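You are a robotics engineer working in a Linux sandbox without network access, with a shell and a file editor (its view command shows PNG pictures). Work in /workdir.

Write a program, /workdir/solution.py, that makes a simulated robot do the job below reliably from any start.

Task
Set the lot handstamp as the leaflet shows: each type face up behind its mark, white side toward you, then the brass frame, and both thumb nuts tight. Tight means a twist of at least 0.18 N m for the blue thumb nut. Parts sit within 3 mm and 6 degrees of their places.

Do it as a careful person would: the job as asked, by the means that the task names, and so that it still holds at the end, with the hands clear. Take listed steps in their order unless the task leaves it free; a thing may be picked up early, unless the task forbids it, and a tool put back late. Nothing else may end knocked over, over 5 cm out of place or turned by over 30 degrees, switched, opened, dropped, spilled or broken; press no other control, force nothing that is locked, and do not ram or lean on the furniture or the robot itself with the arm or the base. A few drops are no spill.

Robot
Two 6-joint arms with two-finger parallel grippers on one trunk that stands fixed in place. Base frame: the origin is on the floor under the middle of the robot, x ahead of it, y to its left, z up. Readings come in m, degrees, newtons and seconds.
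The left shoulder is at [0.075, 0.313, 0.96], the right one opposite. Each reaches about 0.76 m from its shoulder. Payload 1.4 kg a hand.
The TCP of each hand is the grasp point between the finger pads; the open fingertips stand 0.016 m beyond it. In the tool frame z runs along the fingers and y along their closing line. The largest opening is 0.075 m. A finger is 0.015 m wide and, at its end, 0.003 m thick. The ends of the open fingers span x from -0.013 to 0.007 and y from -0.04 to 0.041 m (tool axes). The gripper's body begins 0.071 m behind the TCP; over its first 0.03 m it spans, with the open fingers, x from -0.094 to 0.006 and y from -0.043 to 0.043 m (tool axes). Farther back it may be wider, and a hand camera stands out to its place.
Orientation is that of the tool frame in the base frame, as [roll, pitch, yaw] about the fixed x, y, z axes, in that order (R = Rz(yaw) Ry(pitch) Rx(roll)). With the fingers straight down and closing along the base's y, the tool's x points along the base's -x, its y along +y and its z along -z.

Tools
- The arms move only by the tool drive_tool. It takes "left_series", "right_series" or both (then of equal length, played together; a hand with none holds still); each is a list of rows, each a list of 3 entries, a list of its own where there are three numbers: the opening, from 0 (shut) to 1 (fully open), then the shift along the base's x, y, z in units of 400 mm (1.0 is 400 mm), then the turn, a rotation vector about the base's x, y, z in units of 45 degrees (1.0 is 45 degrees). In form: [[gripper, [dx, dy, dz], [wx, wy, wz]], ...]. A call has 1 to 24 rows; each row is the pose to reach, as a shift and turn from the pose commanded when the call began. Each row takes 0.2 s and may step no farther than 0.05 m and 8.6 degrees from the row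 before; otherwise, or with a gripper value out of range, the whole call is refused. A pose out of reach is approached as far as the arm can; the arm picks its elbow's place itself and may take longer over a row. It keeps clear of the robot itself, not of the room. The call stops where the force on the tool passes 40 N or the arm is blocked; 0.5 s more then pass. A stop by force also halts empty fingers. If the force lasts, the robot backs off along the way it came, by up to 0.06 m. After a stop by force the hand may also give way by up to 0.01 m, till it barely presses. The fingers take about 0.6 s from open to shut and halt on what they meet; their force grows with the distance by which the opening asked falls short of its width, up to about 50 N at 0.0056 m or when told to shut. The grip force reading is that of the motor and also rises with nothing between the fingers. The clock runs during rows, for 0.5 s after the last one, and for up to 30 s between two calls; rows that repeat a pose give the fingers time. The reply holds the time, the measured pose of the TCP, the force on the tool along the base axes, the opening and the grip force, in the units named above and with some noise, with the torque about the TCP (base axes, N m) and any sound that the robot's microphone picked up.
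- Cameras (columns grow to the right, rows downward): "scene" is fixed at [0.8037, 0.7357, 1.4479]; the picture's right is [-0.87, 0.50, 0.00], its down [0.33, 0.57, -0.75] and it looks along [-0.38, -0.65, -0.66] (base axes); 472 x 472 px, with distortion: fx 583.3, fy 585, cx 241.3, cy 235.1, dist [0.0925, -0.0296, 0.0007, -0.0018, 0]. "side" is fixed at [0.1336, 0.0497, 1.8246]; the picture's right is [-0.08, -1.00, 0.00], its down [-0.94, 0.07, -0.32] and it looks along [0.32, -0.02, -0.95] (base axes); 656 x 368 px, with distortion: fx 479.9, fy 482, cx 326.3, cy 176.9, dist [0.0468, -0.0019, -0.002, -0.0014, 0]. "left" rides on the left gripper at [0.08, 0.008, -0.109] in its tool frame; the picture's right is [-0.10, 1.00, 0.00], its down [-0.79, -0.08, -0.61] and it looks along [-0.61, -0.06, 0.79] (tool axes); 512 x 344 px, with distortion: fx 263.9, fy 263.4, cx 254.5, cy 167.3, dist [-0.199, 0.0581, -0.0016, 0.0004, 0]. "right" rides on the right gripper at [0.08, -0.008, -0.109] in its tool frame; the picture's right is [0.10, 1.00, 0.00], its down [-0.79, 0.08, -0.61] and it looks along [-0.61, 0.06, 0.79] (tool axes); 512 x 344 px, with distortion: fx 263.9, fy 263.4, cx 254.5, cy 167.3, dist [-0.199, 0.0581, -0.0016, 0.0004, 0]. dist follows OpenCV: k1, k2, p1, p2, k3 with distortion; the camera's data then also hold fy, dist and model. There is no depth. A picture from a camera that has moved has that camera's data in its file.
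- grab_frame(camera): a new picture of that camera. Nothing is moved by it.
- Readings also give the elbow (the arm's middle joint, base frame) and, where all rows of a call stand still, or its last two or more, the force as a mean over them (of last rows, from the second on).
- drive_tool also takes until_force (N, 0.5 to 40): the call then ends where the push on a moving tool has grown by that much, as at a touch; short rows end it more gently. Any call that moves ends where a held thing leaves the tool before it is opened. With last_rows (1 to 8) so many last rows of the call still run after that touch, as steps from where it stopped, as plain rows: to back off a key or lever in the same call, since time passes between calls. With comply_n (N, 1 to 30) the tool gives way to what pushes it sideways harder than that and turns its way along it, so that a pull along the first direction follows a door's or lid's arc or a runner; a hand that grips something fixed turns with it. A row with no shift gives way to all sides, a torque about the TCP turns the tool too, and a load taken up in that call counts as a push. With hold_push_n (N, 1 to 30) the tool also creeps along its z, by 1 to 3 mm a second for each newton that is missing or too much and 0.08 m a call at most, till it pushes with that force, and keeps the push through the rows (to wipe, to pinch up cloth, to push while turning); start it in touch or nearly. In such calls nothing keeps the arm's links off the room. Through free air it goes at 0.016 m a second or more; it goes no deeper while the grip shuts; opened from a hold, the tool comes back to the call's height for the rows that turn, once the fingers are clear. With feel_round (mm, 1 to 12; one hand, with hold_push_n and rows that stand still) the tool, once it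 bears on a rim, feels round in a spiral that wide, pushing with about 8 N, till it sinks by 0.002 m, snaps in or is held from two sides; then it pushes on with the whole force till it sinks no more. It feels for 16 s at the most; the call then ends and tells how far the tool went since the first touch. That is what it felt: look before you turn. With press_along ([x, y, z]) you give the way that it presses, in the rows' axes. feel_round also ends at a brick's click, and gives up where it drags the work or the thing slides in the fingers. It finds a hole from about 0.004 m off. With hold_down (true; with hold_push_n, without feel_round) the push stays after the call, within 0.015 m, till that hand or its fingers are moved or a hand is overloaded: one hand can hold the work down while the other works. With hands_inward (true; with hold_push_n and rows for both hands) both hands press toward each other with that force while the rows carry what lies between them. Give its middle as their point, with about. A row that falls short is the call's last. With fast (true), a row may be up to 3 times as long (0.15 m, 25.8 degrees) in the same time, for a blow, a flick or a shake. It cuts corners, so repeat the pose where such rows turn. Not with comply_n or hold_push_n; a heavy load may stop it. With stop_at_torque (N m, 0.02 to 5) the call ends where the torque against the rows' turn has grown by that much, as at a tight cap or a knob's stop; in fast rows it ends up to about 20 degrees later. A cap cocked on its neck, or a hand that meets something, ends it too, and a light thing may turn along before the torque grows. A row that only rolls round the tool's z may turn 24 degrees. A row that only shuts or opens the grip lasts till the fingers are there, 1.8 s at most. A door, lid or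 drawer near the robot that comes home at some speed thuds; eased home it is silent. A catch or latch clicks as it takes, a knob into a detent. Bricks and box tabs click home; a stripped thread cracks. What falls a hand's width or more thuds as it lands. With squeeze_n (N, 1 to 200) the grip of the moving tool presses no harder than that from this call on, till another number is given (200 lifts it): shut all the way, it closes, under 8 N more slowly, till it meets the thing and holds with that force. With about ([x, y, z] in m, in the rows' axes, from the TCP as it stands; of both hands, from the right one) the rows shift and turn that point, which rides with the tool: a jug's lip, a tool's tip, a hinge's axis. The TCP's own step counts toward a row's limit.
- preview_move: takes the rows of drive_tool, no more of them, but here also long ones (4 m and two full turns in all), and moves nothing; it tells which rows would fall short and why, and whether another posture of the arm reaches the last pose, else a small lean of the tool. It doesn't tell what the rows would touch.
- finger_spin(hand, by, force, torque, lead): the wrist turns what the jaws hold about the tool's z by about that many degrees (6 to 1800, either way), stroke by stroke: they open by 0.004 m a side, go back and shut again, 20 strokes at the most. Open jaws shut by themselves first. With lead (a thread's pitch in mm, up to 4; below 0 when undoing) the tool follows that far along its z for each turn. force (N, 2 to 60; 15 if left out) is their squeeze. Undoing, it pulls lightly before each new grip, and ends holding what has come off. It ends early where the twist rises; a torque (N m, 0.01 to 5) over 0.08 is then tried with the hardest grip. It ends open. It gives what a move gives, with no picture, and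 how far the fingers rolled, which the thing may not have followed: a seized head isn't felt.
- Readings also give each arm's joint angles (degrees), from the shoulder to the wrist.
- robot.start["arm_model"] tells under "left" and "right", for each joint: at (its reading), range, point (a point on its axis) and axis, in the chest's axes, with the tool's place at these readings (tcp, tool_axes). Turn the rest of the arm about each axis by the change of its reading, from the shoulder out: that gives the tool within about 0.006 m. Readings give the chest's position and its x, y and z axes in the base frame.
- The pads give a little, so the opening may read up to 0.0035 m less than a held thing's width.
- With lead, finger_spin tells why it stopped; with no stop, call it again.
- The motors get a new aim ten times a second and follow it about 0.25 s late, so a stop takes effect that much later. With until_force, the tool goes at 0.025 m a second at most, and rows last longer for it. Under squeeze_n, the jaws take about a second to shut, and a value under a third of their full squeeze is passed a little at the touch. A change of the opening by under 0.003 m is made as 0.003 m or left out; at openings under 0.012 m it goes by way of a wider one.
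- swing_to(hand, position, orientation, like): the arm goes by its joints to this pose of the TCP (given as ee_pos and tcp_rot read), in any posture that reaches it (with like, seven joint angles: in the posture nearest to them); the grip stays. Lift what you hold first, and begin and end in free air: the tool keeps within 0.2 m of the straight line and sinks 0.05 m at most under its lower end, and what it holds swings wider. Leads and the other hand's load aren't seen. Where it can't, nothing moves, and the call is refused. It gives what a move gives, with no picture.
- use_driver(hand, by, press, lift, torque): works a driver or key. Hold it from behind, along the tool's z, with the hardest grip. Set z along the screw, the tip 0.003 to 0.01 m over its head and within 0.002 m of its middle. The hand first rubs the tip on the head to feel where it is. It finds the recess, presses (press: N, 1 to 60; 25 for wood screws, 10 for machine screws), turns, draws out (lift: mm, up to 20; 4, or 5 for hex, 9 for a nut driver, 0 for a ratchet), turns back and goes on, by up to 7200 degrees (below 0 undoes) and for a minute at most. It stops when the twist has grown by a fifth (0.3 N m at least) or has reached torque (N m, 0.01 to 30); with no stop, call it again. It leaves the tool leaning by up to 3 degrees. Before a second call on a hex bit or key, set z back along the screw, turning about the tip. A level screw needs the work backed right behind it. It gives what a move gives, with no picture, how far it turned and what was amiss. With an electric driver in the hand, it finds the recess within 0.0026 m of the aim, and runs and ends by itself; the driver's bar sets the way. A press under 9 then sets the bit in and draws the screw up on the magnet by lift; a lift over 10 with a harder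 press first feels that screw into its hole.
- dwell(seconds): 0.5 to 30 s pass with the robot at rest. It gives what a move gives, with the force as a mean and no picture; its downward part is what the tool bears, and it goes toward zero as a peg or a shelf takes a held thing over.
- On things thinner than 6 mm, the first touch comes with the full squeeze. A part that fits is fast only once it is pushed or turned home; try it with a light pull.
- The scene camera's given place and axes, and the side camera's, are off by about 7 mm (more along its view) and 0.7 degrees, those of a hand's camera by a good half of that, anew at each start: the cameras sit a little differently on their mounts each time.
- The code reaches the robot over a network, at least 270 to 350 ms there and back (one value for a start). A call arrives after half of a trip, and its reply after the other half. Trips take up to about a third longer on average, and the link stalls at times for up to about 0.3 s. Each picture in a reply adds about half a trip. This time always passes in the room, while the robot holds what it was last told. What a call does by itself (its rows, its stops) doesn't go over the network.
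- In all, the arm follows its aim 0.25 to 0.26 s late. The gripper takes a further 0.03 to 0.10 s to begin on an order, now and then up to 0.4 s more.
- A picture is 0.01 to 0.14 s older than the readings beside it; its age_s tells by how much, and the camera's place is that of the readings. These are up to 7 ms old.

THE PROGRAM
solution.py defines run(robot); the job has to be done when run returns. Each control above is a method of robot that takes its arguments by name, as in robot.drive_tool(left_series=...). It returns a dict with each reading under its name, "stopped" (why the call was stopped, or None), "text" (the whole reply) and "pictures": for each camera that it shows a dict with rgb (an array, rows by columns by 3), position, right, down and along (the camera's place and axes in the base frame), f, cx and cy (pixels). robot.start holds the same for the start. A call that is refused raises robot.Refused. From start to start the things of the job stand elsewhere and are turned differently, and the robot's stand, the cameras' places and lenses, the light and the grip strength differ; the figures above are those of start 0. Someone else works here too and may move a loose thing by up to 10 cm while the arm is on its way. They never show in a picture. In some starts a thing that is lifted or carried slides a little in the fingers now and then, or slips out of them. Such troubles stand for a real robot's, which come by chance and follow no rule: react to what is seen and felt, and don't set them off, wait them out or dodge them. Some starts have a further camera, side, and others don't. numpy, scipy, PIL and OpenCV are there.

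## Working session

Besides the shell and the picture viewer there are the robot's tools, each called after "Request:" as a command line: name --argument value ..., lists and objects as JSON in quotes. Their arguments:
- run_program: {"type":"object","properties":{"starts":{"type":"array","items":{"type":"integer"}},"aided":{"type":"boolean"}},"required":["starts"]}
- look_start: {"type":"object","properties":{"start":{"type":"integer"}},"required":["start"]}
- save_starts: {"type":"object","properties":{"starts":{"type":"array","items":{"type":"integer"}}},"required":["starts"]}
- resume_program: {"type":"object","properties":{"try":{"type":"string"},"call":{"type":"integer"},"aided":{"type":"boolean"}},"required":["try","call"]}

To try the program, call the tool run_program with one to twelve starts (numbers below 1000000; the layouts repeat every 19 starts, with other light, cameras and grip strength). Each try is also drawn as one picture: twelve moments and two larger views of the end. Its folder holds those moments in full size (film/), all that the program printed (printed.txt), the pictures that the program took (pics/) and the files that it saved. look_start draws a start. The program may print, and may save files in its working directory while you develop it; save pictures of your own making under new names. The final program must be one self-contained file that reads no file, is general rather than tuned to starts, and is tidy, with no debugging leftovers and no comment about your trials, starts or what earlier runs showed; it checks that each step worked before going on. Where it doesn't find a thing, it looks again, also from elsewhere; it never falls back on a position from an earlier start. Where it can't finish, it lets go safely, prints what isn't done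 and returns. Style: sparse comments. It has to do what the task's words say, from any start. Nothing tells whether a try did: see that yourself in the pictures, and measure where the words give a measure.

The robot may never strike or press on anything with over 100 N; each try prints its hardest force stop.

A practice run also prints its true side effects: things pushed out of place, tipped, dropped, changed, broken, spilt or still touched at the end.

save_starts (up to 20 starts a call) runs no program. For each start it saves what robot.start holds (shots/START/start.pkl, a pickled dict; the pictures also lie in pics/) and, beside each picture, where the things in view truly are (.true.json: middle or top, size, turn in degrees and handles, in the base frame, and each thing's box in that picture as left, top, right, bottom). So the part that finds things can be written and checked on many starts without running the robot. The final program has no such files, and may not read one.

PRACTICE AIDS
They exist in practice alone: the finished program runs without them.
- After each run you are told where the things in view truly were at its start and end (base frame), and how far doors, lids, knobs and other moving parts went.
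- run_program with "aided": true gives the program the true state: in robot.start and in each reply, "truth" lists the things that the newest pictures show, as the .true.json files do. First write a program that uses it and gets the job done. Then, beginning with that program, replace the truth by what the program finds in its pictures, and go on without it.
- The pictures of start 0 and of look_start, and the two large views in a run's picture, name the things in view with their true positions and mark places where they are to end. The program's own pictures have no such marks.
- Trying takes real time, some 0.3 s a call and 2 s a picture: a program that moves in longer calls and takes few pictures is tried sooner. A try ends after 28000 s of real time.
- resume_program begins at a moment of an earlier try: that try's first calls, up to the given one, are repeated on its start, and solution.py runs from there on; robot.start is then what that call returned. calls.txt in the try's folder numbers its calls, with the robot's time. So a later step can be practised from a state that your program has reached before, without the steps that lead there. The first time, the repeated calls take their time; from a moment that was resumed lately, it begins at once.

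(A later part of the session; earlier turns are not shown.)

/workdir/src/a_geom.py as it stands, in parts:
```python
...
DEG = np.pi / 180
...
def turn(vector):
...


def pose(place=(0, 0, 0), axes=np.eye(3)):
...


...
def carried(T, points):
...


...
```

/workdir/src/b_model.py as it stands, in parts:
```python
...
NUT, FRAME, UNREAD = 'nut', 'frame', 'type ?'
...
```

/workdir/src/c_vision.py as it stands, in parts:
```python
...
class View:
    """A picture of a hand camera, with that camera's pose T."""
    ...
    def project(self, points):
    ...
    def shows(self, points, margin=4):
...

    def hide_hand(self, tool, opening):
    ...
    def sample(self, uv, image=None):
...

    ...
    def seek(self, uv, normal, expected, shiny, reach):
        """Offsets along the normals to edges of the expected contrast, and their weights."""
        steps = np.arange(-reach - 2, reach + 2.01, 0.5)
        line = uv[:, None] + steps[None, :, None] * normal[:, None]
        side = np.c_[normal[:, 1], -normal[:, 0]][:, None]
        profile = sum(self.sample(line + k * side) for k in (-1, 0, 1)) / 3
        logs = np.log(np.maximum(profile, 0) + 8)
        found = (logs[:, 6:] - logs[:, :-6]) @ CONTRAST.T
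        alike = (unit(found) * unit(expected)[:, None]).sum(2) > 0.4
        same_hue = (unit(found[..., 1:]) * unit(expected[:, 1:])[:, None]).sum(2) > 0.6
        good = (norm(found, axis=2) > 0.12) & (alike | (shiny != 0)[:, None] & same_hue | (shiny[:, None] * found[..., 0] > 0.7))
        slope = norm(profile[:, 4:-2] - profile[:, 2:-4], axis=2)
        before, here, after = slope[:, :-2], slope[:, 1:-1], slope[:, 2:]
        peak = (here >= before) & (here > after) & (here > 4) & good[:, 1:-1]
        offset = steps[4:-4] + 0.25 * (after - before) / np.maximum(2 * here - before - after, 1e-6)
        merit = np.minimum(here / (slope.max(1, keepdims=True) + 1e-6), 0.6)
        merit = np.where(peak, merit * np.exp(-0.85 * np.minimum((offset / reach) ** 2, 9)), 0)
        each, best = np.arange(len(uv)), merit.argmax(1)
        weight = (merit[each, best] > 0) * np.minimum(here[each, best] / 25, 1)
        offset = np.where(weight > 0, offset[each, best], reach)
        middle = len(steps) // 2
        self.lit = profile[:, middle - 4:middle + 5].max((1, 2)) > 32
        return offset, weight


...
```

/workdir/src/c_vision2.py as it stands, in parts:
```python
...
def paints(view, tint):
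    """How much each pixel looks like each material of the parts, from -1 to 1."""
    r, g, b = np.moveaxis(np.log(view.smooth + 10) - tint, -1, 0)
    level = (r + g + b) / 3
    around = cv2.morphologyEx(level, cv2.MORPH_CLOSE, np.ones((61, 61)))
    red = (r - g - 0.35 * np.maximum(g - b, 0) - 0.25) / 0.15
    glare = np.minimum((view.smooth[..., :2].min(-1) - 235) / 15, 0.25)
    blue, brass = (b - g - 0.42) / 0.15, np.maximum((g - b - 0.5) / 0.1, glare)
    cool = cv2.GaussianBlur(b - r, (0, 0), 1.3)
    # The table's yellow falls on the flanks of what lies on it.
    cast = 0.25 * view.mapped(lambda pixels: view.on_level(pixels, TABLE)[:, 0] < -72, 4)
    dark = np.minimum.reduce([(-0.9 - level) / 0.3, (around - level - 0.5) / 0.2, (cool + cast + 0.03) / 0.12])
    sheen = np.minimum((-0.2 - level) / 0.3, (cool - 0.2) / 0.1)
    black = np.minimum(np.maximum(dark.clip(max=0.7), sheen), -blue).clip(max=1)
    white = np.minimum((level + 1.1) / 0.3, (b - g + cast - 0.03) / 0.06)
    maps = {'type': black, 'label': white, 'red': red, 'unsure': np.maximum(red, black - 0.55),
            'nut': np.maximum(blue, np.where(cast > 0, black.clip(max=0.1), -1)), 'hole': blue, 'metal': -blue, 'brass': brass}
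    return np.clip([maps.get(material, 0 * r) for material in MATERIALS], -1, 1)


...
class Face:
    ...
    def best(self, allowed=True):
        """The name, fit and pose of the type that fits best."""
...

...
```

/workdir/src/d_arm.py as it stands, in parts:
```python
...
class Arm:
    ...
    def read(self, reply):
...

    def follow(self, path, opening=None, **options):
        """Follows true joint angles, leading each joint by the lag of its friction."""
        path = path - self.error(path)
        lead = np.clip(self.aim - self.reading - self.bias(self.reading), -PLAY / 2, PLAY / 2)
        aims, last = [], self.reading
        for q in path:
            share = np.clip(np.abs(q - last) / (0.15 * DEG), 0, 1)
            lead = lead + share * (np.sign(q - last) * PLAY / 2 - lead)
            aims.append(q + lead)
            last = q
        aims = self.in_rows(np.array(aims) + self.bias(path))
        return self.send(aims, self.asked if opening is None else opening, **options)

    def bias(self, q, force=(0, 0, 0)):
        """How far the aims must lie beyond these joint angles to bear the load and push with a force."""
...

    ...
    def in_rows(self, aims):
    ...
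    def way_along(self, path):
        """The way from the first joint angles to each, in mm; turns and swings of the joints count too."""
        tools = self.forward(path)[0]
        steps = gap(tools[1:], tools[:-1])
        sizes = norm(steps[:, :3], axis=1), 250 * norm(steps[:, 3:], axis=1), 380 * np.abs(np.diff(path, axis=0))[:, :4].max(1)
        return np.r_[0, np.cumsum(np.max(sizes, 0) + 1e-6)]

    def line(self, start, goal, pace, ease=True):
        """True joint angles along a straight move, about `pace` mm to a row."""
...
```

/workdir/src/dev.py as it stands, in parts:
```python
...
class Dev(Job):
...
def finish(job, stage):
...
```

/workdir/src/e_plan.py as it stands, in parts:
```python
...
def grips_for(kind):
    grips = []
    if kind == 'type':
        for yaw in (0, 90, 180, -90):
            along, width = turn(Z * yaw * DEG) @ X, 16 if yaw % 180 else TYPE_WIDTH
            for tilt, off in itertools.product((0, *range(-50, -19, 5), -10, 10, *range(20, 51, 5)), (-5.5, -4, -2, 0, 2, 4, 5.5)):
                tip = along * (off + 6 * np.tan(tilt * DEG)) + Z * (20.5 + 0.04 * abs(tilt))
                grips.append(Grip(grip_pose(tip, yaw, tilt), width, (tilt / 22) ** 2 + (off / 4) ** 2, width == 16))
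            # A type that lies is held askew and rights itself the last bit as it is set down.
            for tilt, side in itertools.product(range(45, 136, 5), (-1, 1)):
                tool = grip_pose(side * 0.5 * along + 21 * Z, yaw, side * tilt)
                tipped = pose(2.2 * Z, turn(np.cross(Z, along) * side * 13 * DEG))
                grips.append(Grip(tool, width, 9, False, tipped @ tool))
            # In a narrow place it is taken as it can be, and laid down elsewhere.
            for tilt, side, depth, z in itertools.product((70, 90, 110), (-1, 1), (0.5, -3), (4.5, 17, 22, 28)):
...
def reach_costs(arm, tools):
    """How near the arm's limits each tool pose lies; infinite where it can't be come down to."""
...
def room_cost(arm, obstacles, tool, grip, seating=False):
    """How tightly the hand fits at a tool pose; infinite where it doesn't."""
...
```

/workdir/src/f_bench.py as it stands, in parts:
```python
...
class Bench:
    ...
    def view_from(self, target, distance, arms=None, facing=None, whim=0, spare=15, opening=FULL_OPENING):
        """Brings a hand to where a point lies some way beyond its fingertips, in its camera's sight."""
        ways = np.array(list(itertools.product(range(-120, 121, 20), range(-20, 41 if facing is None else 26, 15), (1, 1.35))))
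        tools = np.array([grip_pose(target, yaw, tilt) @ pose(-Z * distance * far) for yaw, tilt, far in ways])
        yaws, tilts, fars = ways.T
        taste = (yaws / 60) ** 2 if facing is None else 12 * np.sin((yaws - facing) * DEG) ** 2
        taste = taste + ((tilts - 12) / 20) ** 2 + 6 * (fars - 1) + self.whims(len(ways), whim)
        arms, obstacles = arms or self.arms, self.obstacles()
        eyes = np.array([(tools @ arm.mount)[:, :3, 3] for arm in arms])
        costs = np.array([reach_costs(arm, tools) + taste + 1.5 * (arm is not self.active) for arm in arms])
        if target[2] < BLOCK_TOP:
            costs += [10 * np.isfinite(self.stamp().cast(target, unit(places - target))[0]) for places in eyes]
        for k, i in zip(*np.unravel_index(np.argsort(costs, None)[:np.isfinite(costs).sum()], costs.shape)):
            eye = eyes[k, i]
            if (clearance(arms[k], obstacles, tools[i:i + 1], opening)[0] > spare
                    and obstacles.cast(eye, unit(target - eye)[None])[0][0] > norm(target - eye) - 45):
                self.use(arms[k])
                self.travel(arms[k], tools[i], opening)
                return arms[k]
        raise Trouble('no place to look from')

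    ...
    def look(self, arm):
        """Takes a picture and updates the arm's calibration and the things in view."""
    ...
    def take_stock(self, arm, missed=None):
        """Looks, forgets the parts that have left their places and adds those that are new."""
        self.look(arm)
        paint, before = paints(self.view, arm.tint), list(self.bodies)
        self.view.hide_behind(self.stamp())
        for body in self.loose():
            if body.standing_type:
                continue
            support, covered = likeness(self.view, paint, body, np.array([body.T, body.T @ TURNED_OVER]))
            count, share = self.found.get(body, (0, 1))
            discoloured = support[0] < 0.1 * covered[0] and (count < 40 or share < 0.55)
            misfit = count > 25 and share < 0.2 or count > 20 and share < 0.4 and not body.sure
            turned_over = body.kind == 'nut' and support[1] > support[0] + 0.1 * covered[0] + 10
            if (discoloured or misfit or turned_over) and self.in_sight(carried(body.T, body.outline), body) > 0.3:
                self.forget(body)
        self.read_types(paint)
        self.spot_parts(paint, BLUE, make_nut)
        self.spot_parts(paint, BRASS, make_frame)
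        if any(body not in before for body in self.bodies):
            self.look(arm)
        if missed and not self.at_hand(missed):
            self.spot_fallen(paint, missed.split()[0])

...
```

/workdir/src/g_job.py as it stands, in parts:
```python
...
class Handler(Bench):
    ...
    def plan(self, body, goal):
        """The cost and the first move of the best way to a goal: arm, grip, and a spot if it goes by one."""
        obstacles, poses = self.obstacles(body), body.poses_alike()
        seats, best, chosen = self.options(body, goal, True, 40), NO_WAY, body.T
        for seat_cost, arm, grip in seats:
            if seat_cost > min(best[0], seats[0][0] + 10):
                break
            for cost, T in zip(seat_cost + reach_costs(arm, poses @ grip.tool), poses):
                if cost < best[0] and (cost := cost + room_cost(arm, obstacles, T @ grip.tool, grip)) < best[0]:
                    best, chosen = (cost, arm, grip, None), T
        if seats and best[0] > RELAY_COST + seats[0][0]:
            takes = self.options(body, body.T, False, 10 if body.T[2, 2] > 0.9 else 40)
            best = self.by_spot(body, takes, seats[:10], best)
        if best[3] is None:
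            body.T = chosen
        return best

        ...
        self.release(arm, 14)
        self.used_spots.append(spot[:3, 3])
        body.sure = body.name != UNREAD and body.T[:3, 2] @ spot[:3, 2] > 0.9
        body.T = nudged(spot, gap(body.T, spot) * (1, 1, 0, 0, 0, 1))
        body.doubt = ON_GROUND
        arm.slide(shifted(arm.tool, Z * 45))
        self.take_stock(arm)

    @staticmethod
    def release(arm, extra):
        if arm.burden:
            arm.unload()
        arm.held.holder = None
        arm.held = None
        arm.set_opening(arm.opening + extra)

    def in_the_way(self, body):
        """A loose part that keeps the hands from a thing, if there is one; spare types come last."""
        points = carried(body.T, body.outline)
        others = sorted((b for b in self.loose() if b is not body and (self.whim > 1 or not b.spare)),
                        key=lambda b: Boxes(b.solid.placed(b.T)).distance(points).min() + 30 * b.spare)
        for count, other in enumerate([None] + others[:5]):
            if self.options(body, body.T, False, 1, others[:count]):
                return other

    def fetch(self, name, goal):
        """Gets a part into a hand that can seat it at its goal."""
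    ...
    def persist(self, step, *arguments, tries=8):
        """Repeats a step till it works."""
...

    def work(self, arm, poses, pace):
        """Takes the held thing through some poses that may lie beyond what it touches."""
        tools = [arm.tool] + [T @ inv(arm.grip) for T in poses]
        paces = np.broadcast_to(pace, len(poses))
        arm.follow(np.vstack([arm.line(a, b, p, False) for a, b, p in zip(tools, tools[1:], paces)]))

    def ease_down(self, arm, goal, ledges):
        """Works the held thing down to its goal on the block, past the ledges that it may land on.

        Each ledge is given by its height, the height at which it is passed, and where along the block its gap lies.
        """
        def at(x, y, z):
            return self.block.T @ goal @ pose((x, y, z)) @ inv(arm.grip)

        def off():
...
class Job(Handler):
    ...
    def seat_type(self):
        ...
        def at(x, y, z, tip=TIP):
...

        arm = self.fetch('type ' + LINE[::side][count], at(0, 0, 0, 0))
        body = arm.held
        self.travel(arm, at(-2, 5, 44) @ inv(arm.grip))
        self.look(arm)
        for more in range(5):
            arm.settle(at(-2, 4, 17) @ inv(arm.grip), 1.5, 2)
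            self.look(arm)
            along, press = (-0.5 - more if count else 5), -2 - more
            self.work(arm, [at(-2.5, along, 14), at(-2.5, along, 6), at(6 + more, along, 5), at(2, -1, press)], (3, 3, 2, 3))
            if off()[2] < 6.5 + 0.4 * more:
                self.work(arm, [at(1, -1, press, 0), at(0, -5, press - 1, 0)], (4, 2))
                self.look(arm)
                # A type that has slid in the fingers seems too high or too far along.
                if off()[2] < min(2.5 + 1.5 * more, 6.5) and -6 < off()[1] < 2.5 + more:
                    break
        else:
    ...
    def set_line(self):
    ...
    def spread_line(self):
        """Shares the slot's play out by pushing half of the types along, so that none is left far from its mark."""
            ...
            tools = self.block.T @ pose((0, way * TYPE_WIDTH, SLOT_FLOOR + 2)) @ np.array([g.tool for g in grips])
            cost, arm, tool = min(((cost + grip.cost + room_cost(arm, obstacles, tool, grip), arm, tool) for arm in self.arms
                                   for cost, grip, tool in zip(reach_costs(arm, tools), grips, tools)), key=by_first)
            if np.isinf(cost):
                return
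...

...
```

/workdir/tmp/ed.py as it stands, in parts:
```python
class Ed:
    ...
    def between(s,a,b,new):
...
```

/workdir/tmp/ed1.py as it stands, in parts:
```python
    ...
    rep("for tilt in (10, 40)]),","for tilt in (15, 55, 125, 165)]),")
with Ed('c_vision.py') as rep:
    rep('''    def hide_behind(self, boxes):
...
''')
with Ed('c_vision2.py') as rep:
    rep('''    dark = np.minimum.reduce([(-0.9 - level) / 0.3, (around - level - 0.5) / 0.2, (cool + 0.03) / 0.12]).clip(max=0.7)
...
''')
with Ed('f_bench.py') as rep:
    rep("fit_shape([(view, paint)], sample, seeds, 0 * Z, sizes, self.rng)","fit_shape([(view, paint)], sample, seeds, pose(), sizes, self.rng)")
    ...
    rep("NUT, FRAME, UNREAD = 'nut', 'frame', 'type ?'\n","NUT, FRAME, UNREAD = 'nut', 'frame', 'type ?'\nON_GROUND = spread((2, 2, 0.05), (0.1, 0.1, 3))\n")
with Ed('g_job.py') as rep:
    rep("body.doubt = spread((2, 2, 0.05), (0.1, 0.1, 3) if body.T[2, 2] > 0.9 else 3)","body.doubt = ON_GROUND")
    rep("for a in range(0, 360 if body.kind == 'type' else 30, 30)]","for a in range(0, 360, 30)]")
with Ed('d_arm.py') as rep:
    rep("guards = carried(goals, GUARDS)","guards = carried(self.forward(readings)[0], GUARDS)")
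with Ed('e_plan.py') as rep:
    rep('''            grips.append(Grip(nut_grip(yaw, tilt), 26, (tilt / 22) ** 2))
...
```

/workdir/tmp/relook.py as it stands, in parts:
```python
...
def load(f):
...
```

```bash
cd /workdir; PYTHONPATH=tmp python - <<'E'
from ed import Ed
with Ed('d_arm.py') as rep:
    rep("def follow(self, path, opening=None, **options):","def follow(self, path, opening=None, forces=(0, 0, 0), **options):")
    rep("aims = self.in_rows(np.array(aims) + self.bias(path))","aims = self.in_rows(np.array(aims) + self.bias(path, forces))")
    rep("""        sizes = norm(steps[:, :3], axis=1), 250 * norm(steps[:, 3:], axis=1), 380 * np.abs(np.diff(path, axis=0))[:, :4].max(1)
""","""        swings = np.abs(np.diff(path, axis=0))[:, :4].max(1)
        sizes = norm(steps[:, :3], axis=1), 250 * norm(steps[:, 3:], axis=1), 380 * swings
""")
with Ed('g_job.py') as rep:
    rep.between("    def work(self, arm, poses, pace):","    def ease_down(",'''    @staticmethod
    def work(arm, *stages):
        """Takes the held thing through stages: a pose that may lie beyond what it touches, a pace and a push ahead."""
        tool, path, pushes = arm.tool, [], [0]
        for T, pace, push in stages:
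            leg, tool = arm.line(tool, T @ inv(arm.grip), pace, False), T @ inv(arm.grip)
            path += list(leg)
            pushes += list(np.linspace(pushes[-1], push, len(leg) + 1)[1:])
        arm.follow(np.array(path), forces=np.outer(pushes[1:], X))

''')
    rep.between("            along, press = (-0.5 - more","                self.look(arm)\n                # A type that",'''            along, press, push = (-0.5 - more / 2 if count else 5), -2 - more, 1.5 + 0.4 * more
            self.work(arm, (at(-2.5, along, 14), 3, 0), (at(-2.5, along, 6), 3, 0), (at(2, along, 5), 1.1, push),
                      (at(2, -1, press), 2.5, 0.7 * push))
            if off()[2] < 6.5 + 0.4 * more:
                self.work(arm, (at(1, -1, press, 0), 4, 0), (at(0, -5, press - 1, 0), 2, 0))
''')
    rep("""        for seat_cost, arm, grip in seats:
            if seat_cost > min(best[0], seats[0][0] + 10):""","""        for seat_cost, arm, grip in seats:
            if seat_cost > min(best[0], seats[0][0] + 10) or body.name == UNREAD:""")
with Ed('c_vision.py') as rep:
    rep("""        good = (norm(found, axis=2) > 0.12) & (alike | (shiny != 0)[:, None] & same_hue | (shiny[:, None] * found[..., 0] > 0.7))
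""","""        gleam = (shiny != 0)[:, None] & same_hue | (shiny[:, None] * found[..., 0] > 0.7)
        good = (norm(found, axis=2) > 0.12) & (alike | gleam)
""")
with Ed('c_vision2.py') as rep:
    rep("""np.maximum(red, black - 0.55),
            'nut': np.maximum(blue, np.where(cast > 0, black.clip(max=0.1), -1)), 'hole': blue, 'metal': -blue, 'brass': brass}""","""np.maximum(red, black - 0.55), 'brass': brass,
            'nut': np.maximum(blue, np.where(cast > 0, black.clip(max=0.1), -1)), 'hole': blue, 'metal': -blue}""")
with Ed('e_plan.py') as rep:
    rep("""            for tilt, off in itertools.product((0, *range(-50, -19, 5), -10, 10, *range(20, 51, 5)), (-5.5, -4, -2, 0, 2, 4, 5.5)):
""","""            tilts = 0, *range(-50, -19, 5), -10, 10, *range(20, 51, 5)
            for tilt, off in itertools.product(tilts, (-5.5, -4, -2, 0, 2, 4, 5.5)):
""")
with Ed('f_bench.py') as rep:
    rep("""        ways = np.array(list(itertools.product(range(-120, 121, 20), range(-20, 41 if facing is None else 26, 15), (1, 1.35))))
""","""        most_tilt = 40 if facing is None else 25
        ways = np.array(list(itertools.product(range(-120, 121, 20), range(-20, most_tilt + 1, 15), (1, 1.35))))
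""")
with Ed('g_job.py') as rep:
    rep("""            cost, arm, tool = min(((cost + grip.cost + room_cost(arm, obstacles, tool, grip), arm, tool) for arm in self.arms
                                   for cost, grip, tool in zip(reach_costs(arm, tools), grips, tools)), key=by_first)
""","""            ways = [(cost + grip.cost + room_cost(arm, obstacles, tool, grip), arm, tool) for arm in self.arms
                    for cost, grip, tool in zip(reach_costs(arm, tools), grips, tools)]
            cost, arm, tool = min(ways, key=by_first)
""")
E
cat > src/x18.py <<'E'

def main(robot):
    job = Dev(robot)
    def stage():
        job.persist(job.survey); job.set_line()
    finish(job, stage)
E
./mk.sh src/x18.py; python tmp/smoke.py; grep -n -B2 -A22 "def seat_type" src/g_job.py | tail -12; grep -n "\.work(" src/*.py | cut -c1-100;  python tmp/mm.py tmp/v.png 3 0.6 0 runs/063_start309/k13{3,4,5,6,8}.jpg runs/063_start309/k141.jpg
```

```text
undefined: set()
350-        body = arm.held
351-        self.travel(arm, at(-2, 5, 44) @ inv(arm.grip))
352-        self.look(arm)
353-        for more in range(5):
354-            arm.settle(at(-2, 4, 17) @ inv(arm.grip), 1.5, 2)
355-            self.look(arm)
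356-            along, press, push = (-0.5 - more / 2 if count else 5), -2 - more, 1.5 + 0.4 * more
357-            self.work(arm, (at(-2.5, along, 14), 3, 0), (at(-2.5, along, 6), 3, 0), (at(2, along, 5), 1.1, push),
358-                      (at(2, -1, press), 2.5, 0.7 * push))
359-            if off()[2] < 6.5 + 0.4 * more:
360-                self.work(arm, (at(1, -1, press, 0), 4, 0), (at(0, -5, press - 1, 0), 2, 0))
361-                self.look(arm)
src/dev.py:86:        super().work(arm, *a); log('     work', sp(inv(self.block.T) @ arm.held.T), fz
src/g_job.py:357:            self.work(arm, (at(-2.5, along, 14), 3, 0), (at(-2.5, along, 6), 3, 0),
src/g_job.py:360:                self.work(arm, (at(1, -1, press, 0), 4, 0), (at(0, -5, press - 1, 0
src/x2.py:19:    j.work(a, [shifted(goal, Z * 20)], 2); print('down', s6(gap(b.T, goal)), j.fz(a)); 
src/x2.py:20:    j.work(a, [shifted(goal, Z * 12)], 2); print('down', s6(gap(b.T, goal)), j.fz(a)); 
```

View /workdir/tmp/v.png

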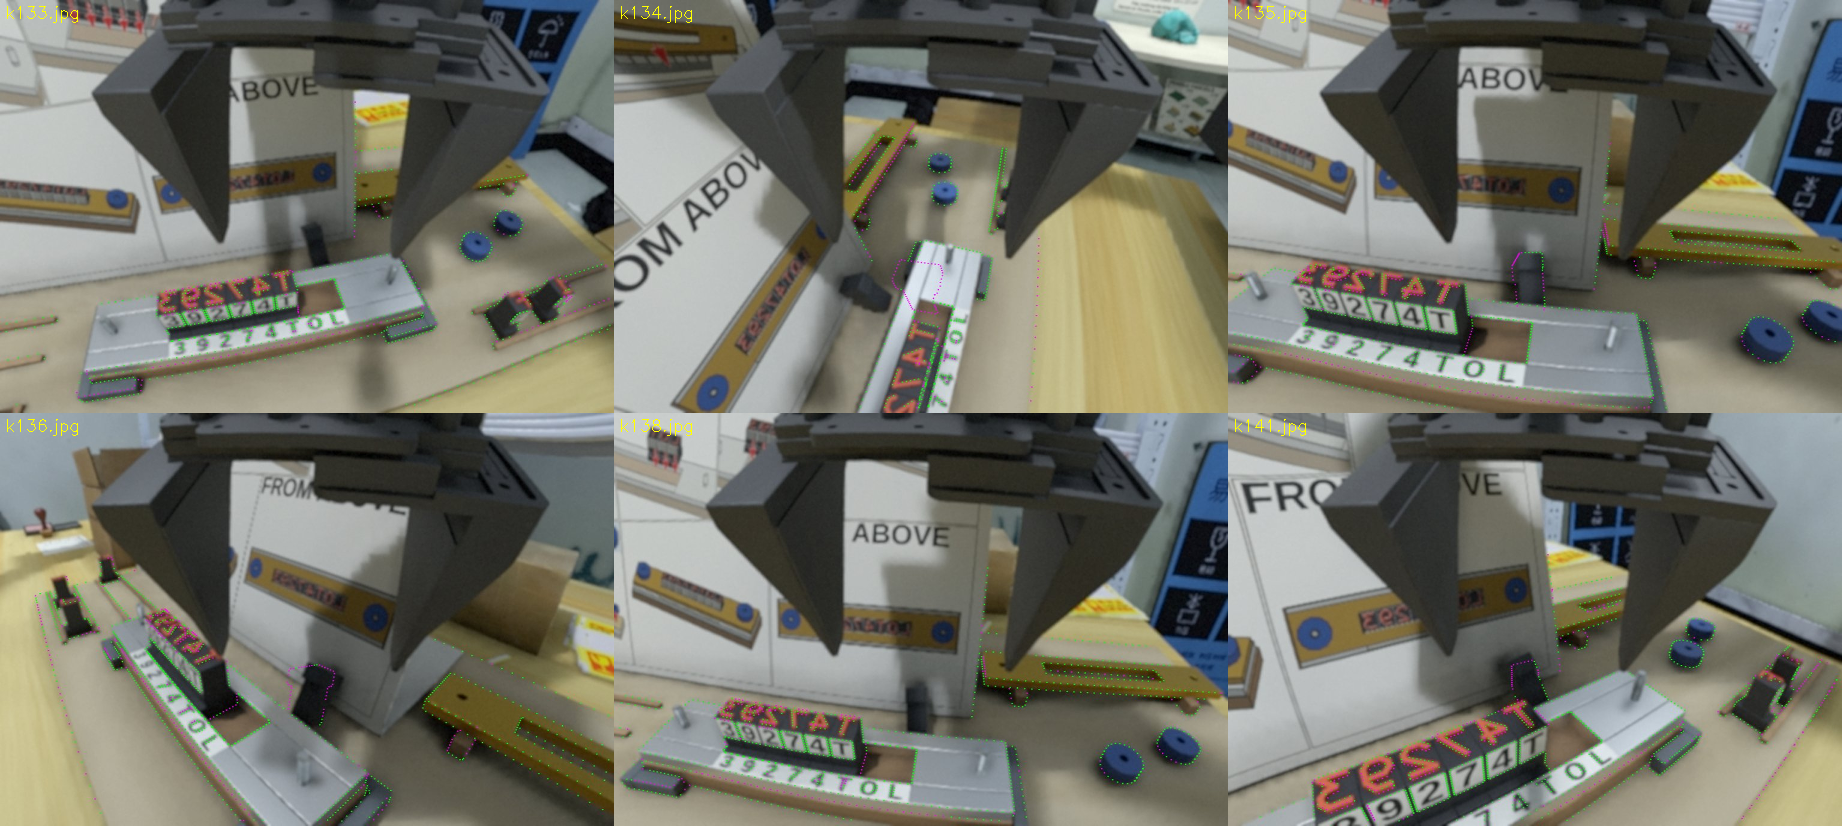

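```bash
cd /workdir; cat tmp/b3.py; grep -n "def box" -A8 src/b_model.py; grep -n "def placed" -A4 src/b_model.py
```

```text
# b3.py runs/X...: replay lying-type searches
exec(open('/workdir/tmp/b1.py').read().rsplit('if __name__',1)[0])
ims=[]
for run in sys.argv[1:]:
    for n,c,t,ks in seqs(run):
        prev=[];sights=[];res=[];t0=time.time();row=[]
        for k in ks[:8]:
            j,arm,p=load(f'{run}/{k}.pkl'); j.bodies=[b for b in j.bodies if not(b.kind=='type' and not b.standing_type)]; j.look(arm); j.bodies+=prev; j.sights=sights
            j.spot_fallen(paints(j.view,arm.tint),'type'); old=prev; prev=[b for b in j.loose() if b.name==UNREAD and not b.standing_type]; sights=j.sights
            v=j.view; u=v.project(c[None])[0]
            im=cv2.resize(cv2.getRectSubPix((255*(v.rgb[:,:,::-1]/255)**.7).astype(np.uint8),(90,90),tuple(u)),None,fx=2,fy=2,interpolation=cv2.INTER_CUBIC)
            if not prev or prev==old: res.append('-')
            else:
                b=prev[0]; res.append('%.0f/%.0f(%.2f)%s'%(norm(carried(b.T,17.6*Z[None])[0]-c),np.degrees(np.arccos(b.T[2,2]))-t,j.merit,'!'*int(b.sure)))
                ends=carried(b.T,carried(b.solid.T[:2],b.solid.half[:2,None]*CORNERS)[:,BOX_EDGES].reshape(-1,3))
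                for a,e in ((v.project(ends)-u+45)*2*16).astype(int).reshape(-1,2,2): cv2.line(im,tuple(a-8),tuple(e-8),(0,255,0) if b.sure else (0,255,255),1,cv2.LINE_AA,4)
                if b.sure: prev=[];sights=[]
            row.append(im[::-1,::-1])
        ims.append(np.hstack(row+[row[0]*0]*(8-len(row))))
        print(run[5:8],ks[0],n,c,t,' '.join(res),'%.0fs'%(time.time()-t0),flush=True)
cv2.imwrite('tmp/v.png',np.vstack(ims))
50:def box(xs, ys, zs, material='unsure', T=np.eye(4)):
51-    """A box from its spans; a single number stands for a span of plus and minus that."""
52-    spans = np.array([(-s, s) if np.isscalar(s) else s for s in (xs, ys, zs)], float)
53-    return T @ pose(spans.mean(1)), np.abs(np.diff(spans)[:, 0]) / 2, MATERIALS.index(material)
54-
55-
56-def prism(radius, sides, zs, material, place=(0, 0, 0)):
57-    return [box(radius, radius * np.tan(np.pi / sides), zs, material, yawed(place, a))
58-            for a in np.arange(0, 180, 360 / sides)]
68:    def placed(self, T):
69-        return list(zip(T @ self.T, self.half, self.material))
70-
71-    def around(self, point, reach):
72-        """The boxes near a point, and those that are large."""
```

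Request:
run_program --starts '[309,233,200,235]' --aided true

```text
start 309: the program ran to its end; ended at 440 s after 228 calls; force stops 0; side effects: none; picture: runs/064_start309/film.png
truly, at the start (base frame, m): figure nine type middle [0.383, 0.205, 0.74], turned -90.0 degrees; figure two type middle [0.383, 0.117, 0.74], turned -90.0 degrees; letter l type middle [0.383, 0.073, 0.74], turned -90.0 degrees; figure three type middle [0.445, 0.161, 0.74], turned -90.0 degrees; figure seven type middle [0.445, 0.117, 0.74], turned -90.0 degrees; figure four type middle [0.445, 0.058, 0.74], turned 176.0 degrees; letter t type middle [0.383, -0.361, 0.74], turned -90.0 degrees; letter o type middle [0.383, -0.405, 0.74], turned -90.0 degrees; brass clamp frame middle [0.543, -0.313, 0.738], turned -90.0 degrees; blue thumb nut middle [0.453, -0.295, 0.728], turned -90.0 degrees; blue thumb nut middle [0.471, -0.35, 0.728], turned -124.0 degrees; packing carton front flap middle [0.47, 0.365, 0.87], turned to 6.0 degrees (shut -90.0, open 60.0); packing carton left flap middle [0.53, 0.45, 0.866], turned to 7.0 degrees (shut -90.0, open 60.0); letter f type middle [0.383, -0.273, 0.74], turned -90.0 degrees; figure one type middle [0.383, -0.317, 0.74], turned -90.0 degrees; packing carton right flap middle [0.53, 0.28, 0.866], turned to 5.0 degrees (shut -90.0, open 60.0)
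truly, at the end (base frame, m): figure nine type middle [0.429, -0.064, 0.756], turned -90.0 degrees; figure two type middle [0.429, -0.077, 0.756], turned -90.0 degrees; letter l type middle [0.429, -0.146, 0.756], turned -91.0 degrees; figure three type middle [0.429, -0.05, 0.756], turned -90.0 degrees; figure seven type middle [0.429, -0.091, 0.756], turned -90.0 degrees; figure four type middle [0.429, -0.105, 0.756], turned -90.0 degrees; letter t type middle [0.429, -0.119, 0.756], turned -90.0 degrees; letter o type middle [0.429, -0.133, 0.756], turned -90.0 degrees; brass clamp frame middle [0.543, -0.313, 0.738], turned -90.0 degrees; blue thumb nut middle [0.453, -0.295, 0.728], turned -90.0 degrees; blue thumb nut middle [0.471, -0.35, 0.728], turned -124.0 degrees; packing carton front flap middle [0.47, 0.365, 0.87], turned to 6.0 degrees (shut -90.0, open 60.0); packing carton left flap middle [0.53, 0.45, 0.866], turned to 7.0 degrees (shut -90.0, open 60.0); dispatch card middle [0.43, 0.6, 0.71], turned -87.0 degrees; figure one type middle [0.383, -0.317, 0.74], turned -90.0 degrees; letter f type middle [0.383, -0.273, 0.74], turned -90.0 degrees
truly, parts that move: packing carton front flap turns from -90 (shut) to 60 (open) degrees: 6 at the start, 6 to 6 on the way, 6 at the end; packing carton left flap turns from -90 (shut) to 60 (open) degrees: 7 at the start, 7 to 7 on the way, 7 at the end; packing carton right flap turns from -90 (shut) to 60 (open) degrees: 5 at the start, 5 to 5 on the way, 5 at the end; packing carton back flap turns from -90 (shut) to 60 (open) degrees: 4 at the start, 4 to 4 on the way, 4 at the end
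Not done: the brass frame, a tight thumb nut, a tight thumb nut

start 233: the program ran to its end; ended at 453 s after 240 calls; force stops 0; side effects: none; picture: runs/064_start233/film.png
truly, at the start (base frame, m): figure nine type middle [0.383, 0.205, 0.74], turned -90.0 degrees; figure two type middle [0.383, 0.117, 0.74], turned -90.0 degrees; letter l type middle [0.383, 0.073, 0.74], turned -90.0 degrees; figure three type middle [0.445, 0.161, 0.74], turned -90.0 degrees; figure seven type middle [0.445, 0.117, 0.74], turned -90.0 degrees; figure four type middle [0.445, 0.058, 0.74], turned 176.0 degrees; letter t type middle [0.383, -0.361, 0.74], turned -90.0 degrees; letter o type middle [0.383, -0.405, 0.74], turned -90.0 degrees; brass clamp frame middle [0.543, -0.313, 0.738], turned -90.0 degrees; blue thumb nut middle [0.453, -0.295, 0.728], turned -90.0 degrees; blue thumb nut middle [0.471, -0.35, 0.728], turned -124.0 degrees; packing carton front flap middle [0.47, 0.365, 0.87], turned to 6.0 degrees (shut -90.0, open 60.0); packing carton left flap middle [0.53, 0.45, 0.866], turned to 7.0 degrees (shut -90.0, open 60.0); packing carton right flap middle [0.53, 0.28, 0.866], turned to 5.0 degrees (shut -90.0, open 60.0); packing carton back flap middle [0.589, 0.365, 0.87], turned to 4.0 degrees (shut -90.0, open 60.0); packing carton middle [0.53, 0.365, 0.773], turned -90.0 degrees
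truly, at the end (base frame, m): figure nine type middle [0.429, -0.064, 0.756], turned -90.0 degrees; figure two type middle [0.429, -0.077, 0.756], turned -90.0 degrees; letter l type middle [0.428, -0.147, 0.756], turned -90.0 degrees; figure three type middle [0.429, -0.05, 0.756], turned -90.0 degrees; figure seven type middle [0.429, -0.091, 0.756], turned -90.0 degrees; figure four type middle [0.429, -0.105, 0.756], turned -90.0 degrees; letter t type middle [0.429, -0.119, 0.756], turned -90.0 degrees; letter o type middle [0.428, -0.133, 0.756], turned -90.0 degrees; brass clamp frame middle [0.543, -0.313, 0.738], turned -90.0 degrees; blue thumb nut middle [0.453, -0.295, 0.728], turned -90.0 degrees; blue thumb nut middle [0.471, -0.35, 0.728], turned -124.0 degrees; packing carton front flap middle [0.47, 0.365, 0.87], turned to 6.0 degrees (shut -90.0, open 60.0); packing carton left flap middle [0.53, 0.45, 0.866], turned to 7.0 degrees (shut -90.0, open 60.0); dispatch card middle [0.43, 0.6, 0.71], turned -87.0 degrees; figure one type middle [0.383, -0.317, 0.74], turned -90.0 degrees; letter f type middle [0.383, -0.273, 0.74], turned -90.0 degrees
truly, parts that move: packing carton front flap turns from -90 (shut) to 60 (open) degrees: 6 at the start, 6 to 6 on the way, 6 at the end; packing carton left flap turns from -90 (shut) to 60 (open) degrees: 7 at the start, 7 to 7 on the way, 7 at the end; packing carton right flap turns from -90 (shut) to 60 (open) degrees: 5 at the start, 5 to 5 on the way, 5 at the end; packing carton back flap turns from -90 (shut) to 60 (open) degrees: 4 at the start, 4 to 4 on the way, 4 at the end
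Not done: the brass frame, a tight thumb nut, a tight thumb nut

start 200: the program ran to its end; ended at 416 s after 213 calls; force stops 0; side effects: none; picture: runs/064_start200/film.png
truly, at the start (base frame, m): figure nine type middle [0.383, 0.305, 0.74], turned -90.0 degrees; figure two type middle [0.383, 0.217, 0.74], turned -90.0 degrees; letter l type middle [0.383, 0.173, 0.74], turned -90.0 degrees; figure three type middle [0.445, 0.261, 0.74], turned -90.0 degrees; figure seven type middle [0.445, 0.217, 0.74], turned -90.0 degrees; figure four type middle [0.445, 0.173, 0.74], turned -90.0 degrees; letter t type middle [0.383, -0.261, 0.74], turned -90.0 degrees; letter o type middle [0.383, -0.305, 0.74], turned -90.0 degrees; brass clamp frame middle [0.543, -0.213, 0.738], turned -90.0 degrees; blue thumb nut middle [0.448, -0.176, 0.728], turned 29.0 degrees; blue thumb nut middle [0.453, -0.265, 0.728], turned -90.0 degrees; letter f type middle [0.383, -0.173, 0.74], turned -90.0 degrees; figure one type middle [0.383, -0.217, 0.74], turned -90.0 degrees; handstamp block middle [0.428, 0.0, 0.744], turned -90.0 degrees; stamp leaflet middle [0.56, 0.118, 0.867], turned -90.0 degrees; letter e type middle [0.383, 0.261, 0.74], turned -90.0 degrees
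truly, at the end (base frame, m): figure nine type middle [0.429, 0.036, 0.756], turned -90.0 degrees; figure two type middle [0.429, 0.023, 0.756], turned -90.0 degrees; letter l type middle [0.429, -0.047, 0.756], turned -90.0 degrees; figure three type middle [0.428, 0.05, 0.756], turned -90.0 degrees; figure seven type middle [0.429, 0.009, 0.756], turned -90.0 degrees; figure four type middle [0.429, -0.005, 0.756], turned -90.0 degrees; letter t type middle [0.429, -0.019, 0.756], turned -90.0 degrees; letter o type middle [0.429, -0.033, 0.756], turned -90.0 degrees; brass clamp frame middle [0.543, -0.213, 0.738], turned -90.0 degrees; blue thumb nut middle [0.448, -0.176, 0.728], turned 29.0 degrees; blue thumb nut middle [0.453, -0.265, 0.728], turned -90.0 degrees; packing carton front flap middle [0.47, 0.465, 0.87], turned to 6.0 degrees (shut -90.0, open 60.0); packing carton left flap middle [0.53, 0.55, 0.866], turned to 7.0 degrees (shut -90.0, open 60.0); packing carton right flap middle [0.53, 0.38, 0.866], turned to 5.0 degrees (shut -90.0, open 60.0); letter e type middle [0.383, 0.261, 0.74], turned -90.0 degrees; figure five type middle [0.445, 0.305, 0.74], turned -90.0 degrees
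truly, parts that move: packing carton right flap turns from -90 (shut) to 60 (open) degrees: 5 at the start, 5 to 5 on the way, 5 at the end; packing carton front flap turns from -90 (shut) to 60 (open) degrees: 6 at the start, 6 to 6 on the way, 6 at the end; packing carton left flap turns from -90 (shut) to 60 (open) degrees: 7 at the start, 7 to 7 on the way, 7 at the end
Not done: the brass frame, a tight thumb nut, a tight thumb nut

start 235: the program ran to its end; ended at 543 s after 275 calls; force stops 0; side effects: none; picture: runs/064_start235/film.png
truly, at the start (base frame, m): figure nine type middle [0.383, 0.205, 0.74], turned -90.0 degrees; figure two type middle [0.383, 0.117, 0.74], turned -90.0 degrees; letter l type middle [0.383, 0.073, 0.74], turned -90.0 degrees; figure three type middle [0.445, 0.161, 0.74], turned -90.0 degrees; figure seven type middle [0.445, 0.117, 0.74], turned -90.0 degrees; figure four type middle [0.445, 0.073, 0.74], turned -90.0 degrees; letter t type middle [0.383, -0.361, 0.74], turned -90.0 degrees; letter o type middle [0.383, -0.405, 0.74], turned -90.0 degrees; brass clamp frame middle [0.543, -0.313, 0.738], turned -90.0 degrees; blue thumb nut middle [0.441, -0.283, 0.728], turned 105.0 degrees; blue thumb nut middle [0.453, -0.365, 0.728], turned -90.0 degrees; packing carton front flap middle [0.47, 0.365, 0.87], turned to 6.0 degrees (shut -90.0, open 60.0); letter f type middle [0.383, -0.273, 0.74], turned -90.0 degrees; figure one type middle [0.383, -0.317, 0.74], turned -90.0 degrees; packing carton left flap middle [0.53, 0.45, 0.866], turned to 7.0 degrees (shut -90.0, open 60.0); handstamp block middle [0.428, -0.1, 0.744], turned -90.0 degrees
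truly, at the end (base frame, m): figure nine type middle [0.428, -0.068, 0.756], turned -90.0 degrees; figure two type middle [0.428, -0.081, 0.756], turned -90.0 degrees; letter l type middle [0.429, -0.15, 0.756], turned -90.0 degrees; figure three type middle [0.429, -0.054, 0.756], turned -90.0 degrees; figure seven type middle [0.428, -0.095, 0.756], turned -90.0 degrees; figure four type middle [0.428, -0.109, 0.756], turned -90.0 degrees; letter t type middle [0.428, -0.123, 0.756], turned -90.0 degrees; letter o type middle [0.429, -0.137, 0.756], turned -90.0 degrees; brass clamp frame middle [0.543, -0.313, 0.738], turned -90.0 degrees; blue thumb nut middle [0.441, -0.283, 0.728], turned 105.0 degrees; blue thumb nut middle [0.453, -0.365, 0.728], turned -90.0 degrees; packing carton front flap middle [0.47, 0.365, 0.87], turned to 6.0 degrees (shut -90.0, open 60.0); figure one type middle [0.383, -0.317, 0.74], turned -90.0 degrees; packing carton left flap middle [0.53, 0.45, 0.866], turned to 7.0 degrees (shut -90.0, open 60.0); dispatch card middle [0.43, 0.6, 0.71], turned -87.0 degrees; letter f type middle [0.383, -0.273, 0.74], turned -90.0 degrees
truly, parts that move: packing carton front flap turns from -90 (shut) to 60 (open) degrees: 6 at the start, 6 to 6 on the way, 6 at the end; packing carton left flap turns from -90 (shut) to 60 (open) degrees: 7 at the start, 7 to 7 on the way, 7 at the end; packing carton right flap turns from -90 (shut) to 60 (open) degrees: 5 at the start, 5 to 5 on the way, 5 at the end; packing carton back flap turns from -90 (shut) to 60 (open) degrees: 4 at the start, 4 to 4 on the way, 4 at the end
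Not done: the brass frame, a tight thumb nut, a tight thumb nut
```

```bash
cd /workdir; python tmp/w1.py 064; grep "     work" runs/064_start235/trace.txt runs/064_start200/trace.txt | cut -d: -f2 | cut -c1-110; cat tmp/b1.py | head -20
```

```text
064_start200 10 2.4/18 1.2/15 2.4/16 1.6/16 1.2/16 1.5/16 0.4/16 0.8/17
064_start233 5 0.4/16 2.0/17 1.1/17 0.6/16 0.3/16 1.0/17 1.2/18 0.3/17
064_start235 7 -0.1/16 1.4/17 1.5/18 0.2/16 1.5/16 1.2/17 1.6/17 2.7/17
064_start309 5 0.4/17 1.1/16 0.8/16 0.5/16 0.2/17 1.3/17 0.5/16 0.2/17
     work [-0.1 -48.5 15.8 | 0.4 4.4 0.0] F[-1.5, -0.7, 3.4] M[-0.01, 0.0, 0.02] o15.4 f19
     work [0.6 -50.0 15.5 | 0.9 -0.2 0.2] F[1.6, 2.0, 1.9] M[-0.01, -0.03, -0.02] o15.4 f20
     work [1.4 -35.5 17.4 | 0.3 4.0 0.0] F[-1.4, 1.5, 4.6] M[0.02, -0.03, -0.02] o15.4 f20
     work [1.7 -36.0 16.8 | 0.9 -0.4 -0.1] F[0.1, 2.2, 1.2] M[0.02, -0.02, -0.01] o15.4 f19
     work [1.5 -21.8 17.6 | 0.1 3.9 0.3] F[-1.2, 1.0, 2.0] M[0.03, 0.05, -0.02] o15.4 f20
     work [1.6 -21.9 17.0 | 0.9 -0.3 -0.1] F[0.8, 2.1, 2.1] M[0.04, -0.02, 0.04] o15.4 f19
     work [0.2 -6.9 16.4 | 0.8 4.4 0.2] F[-0.4, 0.2, 3.8] M[-0.09, 0.03, -0.02] o15.4 f18
     work [0.4 -7.7 15.5 | 1.1 0.2 0.2] F[0.3, 2.6, 0.3] M[0.0, 0.02, -0.05] o15.4 f18
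     work [1.5 5.8 15.8 | 0.1 3.9 0.2] F[-1.8, 0.1, 3.6] M[0.01, -0.01, -0.02] o15.4 f18
     work [2.0 4.9 15.3 | 0.6 -0.4 0.0] F[1.0, 1.8, 0.5] M[0.04, 0.03, -0.03] o15.4 f18
     work [1.2 20.1 16.8 | 0.6 4.1 -0.0] F[-0.8, 0.4, 3.8] M[-0.01, 0.0, -0.02] o15.4 f19
     work [1.6 19.4 15.6 | 1.3 -0.1 -0.0] F[0.8, 1.4, 1.7] M[-0.01, 0.03, -0.04] o15.4 f19
     work [1.6 32.2 17.3 | -0.1 3.5 0.1] F[0.2, 0.7, 3.7] M[-0.04, 0.01, -0.03] o15.4 f19
     work [1.7 31.5 17.1 | 0.6 -0.5 -0.0] F[0.6, 2.0, -0.3] M[-0.02, 0.04, -0.03] o15.4 f20
     work [2.7 45.7 17.0 | -0.2 3.6 0.2] F[0.3, 2.2, 5.2] M[0.04, -0.03, -0.04] o15.4 f19
     work [2.1 45.7 16.6 | 0.5 -0.3 -0.1] F[1.7, 1.6, 1.5] M[0.03, 0.01, -0.01] o15.4 f19
     work [2.4 47.1 17.6 | -0.4 3.5 -0.4] F[-0.9, -1.4, 3.4] M[-0.02, 0.01, 0.01] o15.4 f16
     work [2.3 49.4 16.8 | -0.8 -0.6 -0.0] F[0.5, -2.7, 1.9] M[-0.02, 0.03, 0.02] o15.4 f16
     work [1.2 35.4 15.1 | -0.5 4.2 -0.0] F[-1.3, -0.5, 1.3] M[0.04, 0.06, 0.0] o15.4 f16
     work [2.3 35.0 15.0 | -1.3 -0.4 -0.1] F[-0.2, -1.7, 0.5] M[0.03, 0.06, 0.11] o15.4 f16
     work [2.4 23.0 16.3 | 0.2 4.0 -0.1] F[1.0, -0.9, 5.9] M[-0.01, 0.0, 0.0] o15.4 f16
     work [2.4 23.7 16.2 | -0.7 -0.5 0.0] F[0.1, -1.8, 0.7] M[0.01, 0.01, 0.01] o15.4 f16
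     work [1.6 8.9 16.1 | 0.0 4.1 0.0] F[0.7, -0.9, 3.5] M[-0.02, 0.01, -0.03] o15.6 f16
     work [1.8 8.8 15.9 | -0.8 -0.2 0.1] F[2.0, -1.9, 1.0] M[0.01, 0.02, 0.01] o15.6 f16
     work [1.2 -4.6 16.0 | -0.0 3.9 -0.1] F[0.1, -0.8, 4.5] M[0.05, 0.04, -0.02] o15.1 f16
     work [1.6 -4.5 16.2 | -1.0 -0.3 0.1] F[2.2, -2.5, 0.2] M[-0.04, 0.05, -0.05] o15.1 f16
     work [1.5 -20.2 15.8 | -0.4 4.2 -0.2] F[-1.8, -0.9, 3.3] M[-0.04, 0.03, 0.04] o15.4 f16
     work [0.5 -17.4 15.4 | -0.2 0.5 -0.2] F[-2.3, -2.2, 3.4] M[-0.04, 0.04, 0.03] o15.4 f16
     work [0.4 -35.0 16.5 | -0.4 4.4 -0.1] F[-2.3, -1.3, 4.6] M[-0.01, 0.0, 0.04] o15.4 f16
     work [-0.3 -31.3 15.8 | 0.0 0.9 -0.7] F[-2.0, -3.3, 3.7] M[-0.03, -0.01, -0.01] o15.4 f16
     work [0.8 -46.6 17.1 | -0.4 4.2 -0.2] F[-2.0, -0.3, 3.5] M[0.06, 0.05, -0.01] o15.4 f16
     work [1.3 -46.8 16.9 | -1.1 -0.3 0.1] F[1.4, -1.3, 1.8] M[-0.01, 0.02, 0.0] o15.4 f17
import re,glob
exec(open('/workdir/tmp/relook.py').read().rsplit('if __name__',1)[0])
def seqs(run,word='type'):
    out=[];k=None;last=None
    for l in open(run+'/trace.txt'):
        m=re.match(r'    (k\d+) ',l)
        if m: k=m[1]
        m=re.search(r'spot %s.*TRUE (\w+)(\[[^]]*\]) y(-?\d+) t(\d+)'%word,l)
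        if m:
            c=np.array(m[2][1:-1].split(),float)
            if last is None or norm(c-last)>3: out.append((m[1],c,int(m[4]),[])); last=c
            p=pickle.load(open(f'{run}/{k}.pkl','rb')); v=View(p['pic'],p['T']); v.hide_hand(p['tool'],p['opening'])
            if v.shows(c[None],10)[0] and norm(c-v.place)<350: out[-1][3].append(k)
    return out
if __name__=='__main__':
    ims=[]
    for run in sorted(glob.glob('runs/056*')):
        for n,c,t,ks in seqs(run):
            print(run,n,c,t,len(ks),ks[:8])
            row=[]
```

```bash
cd /workdir; cat > tmp/l1.py <<'E'
exec(open('/workdir/tmp/relook.py').read().rsplit('if __name__',1)[0])
S=pose((66.5,0,2),turn(Y*15*DEG)); ys,zs=np.arange(335,-100,-.5),np.arange(110,-10,-.5)
P=carried(S,np.array([(0,y,z) for z in zs for y in ys])); best=np.zeros((len(P),3)); w=np.zeros(len(P))
for f in sorted(glob.glob('runs/063_start309/k*.pkl'))[125:230]:
    p=pickle.load(open(f,'rb')); v=View(p['pic'],p['T']); v.hide_hand(p['tool'],p['opening'])
    d=v.place-P; q=v.shows(P)*np.abs(d@S[:3,0])/norm(d,axis=1)**3*(P[:,2]+200>0)
    c=v.sample(v.project(P).reshape(len(zs),len(ys),2)).reshape(-1,3); k=q>w; best[k]=c[k]; w[k]=q[k]
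im=np.uint8(best.clip(0,255).reshape(len(zs),len(ys),3)[...,::-1]).copy()
for z in (0,20,40,60): cv2.line(im,(0,int((110-z)*2)),(12,int((110-z)*2)),(0,0,255)); cv2.putText(im,str(z),(14,int((110-z)*2)+4),0,.4,(0,0,255))
cv2.imwrite('tmp/v.png',cv2.resize(im,None,fx=1.5,fy=1.5))
E
python tmp/l1.py
```

```text
(no output)
```

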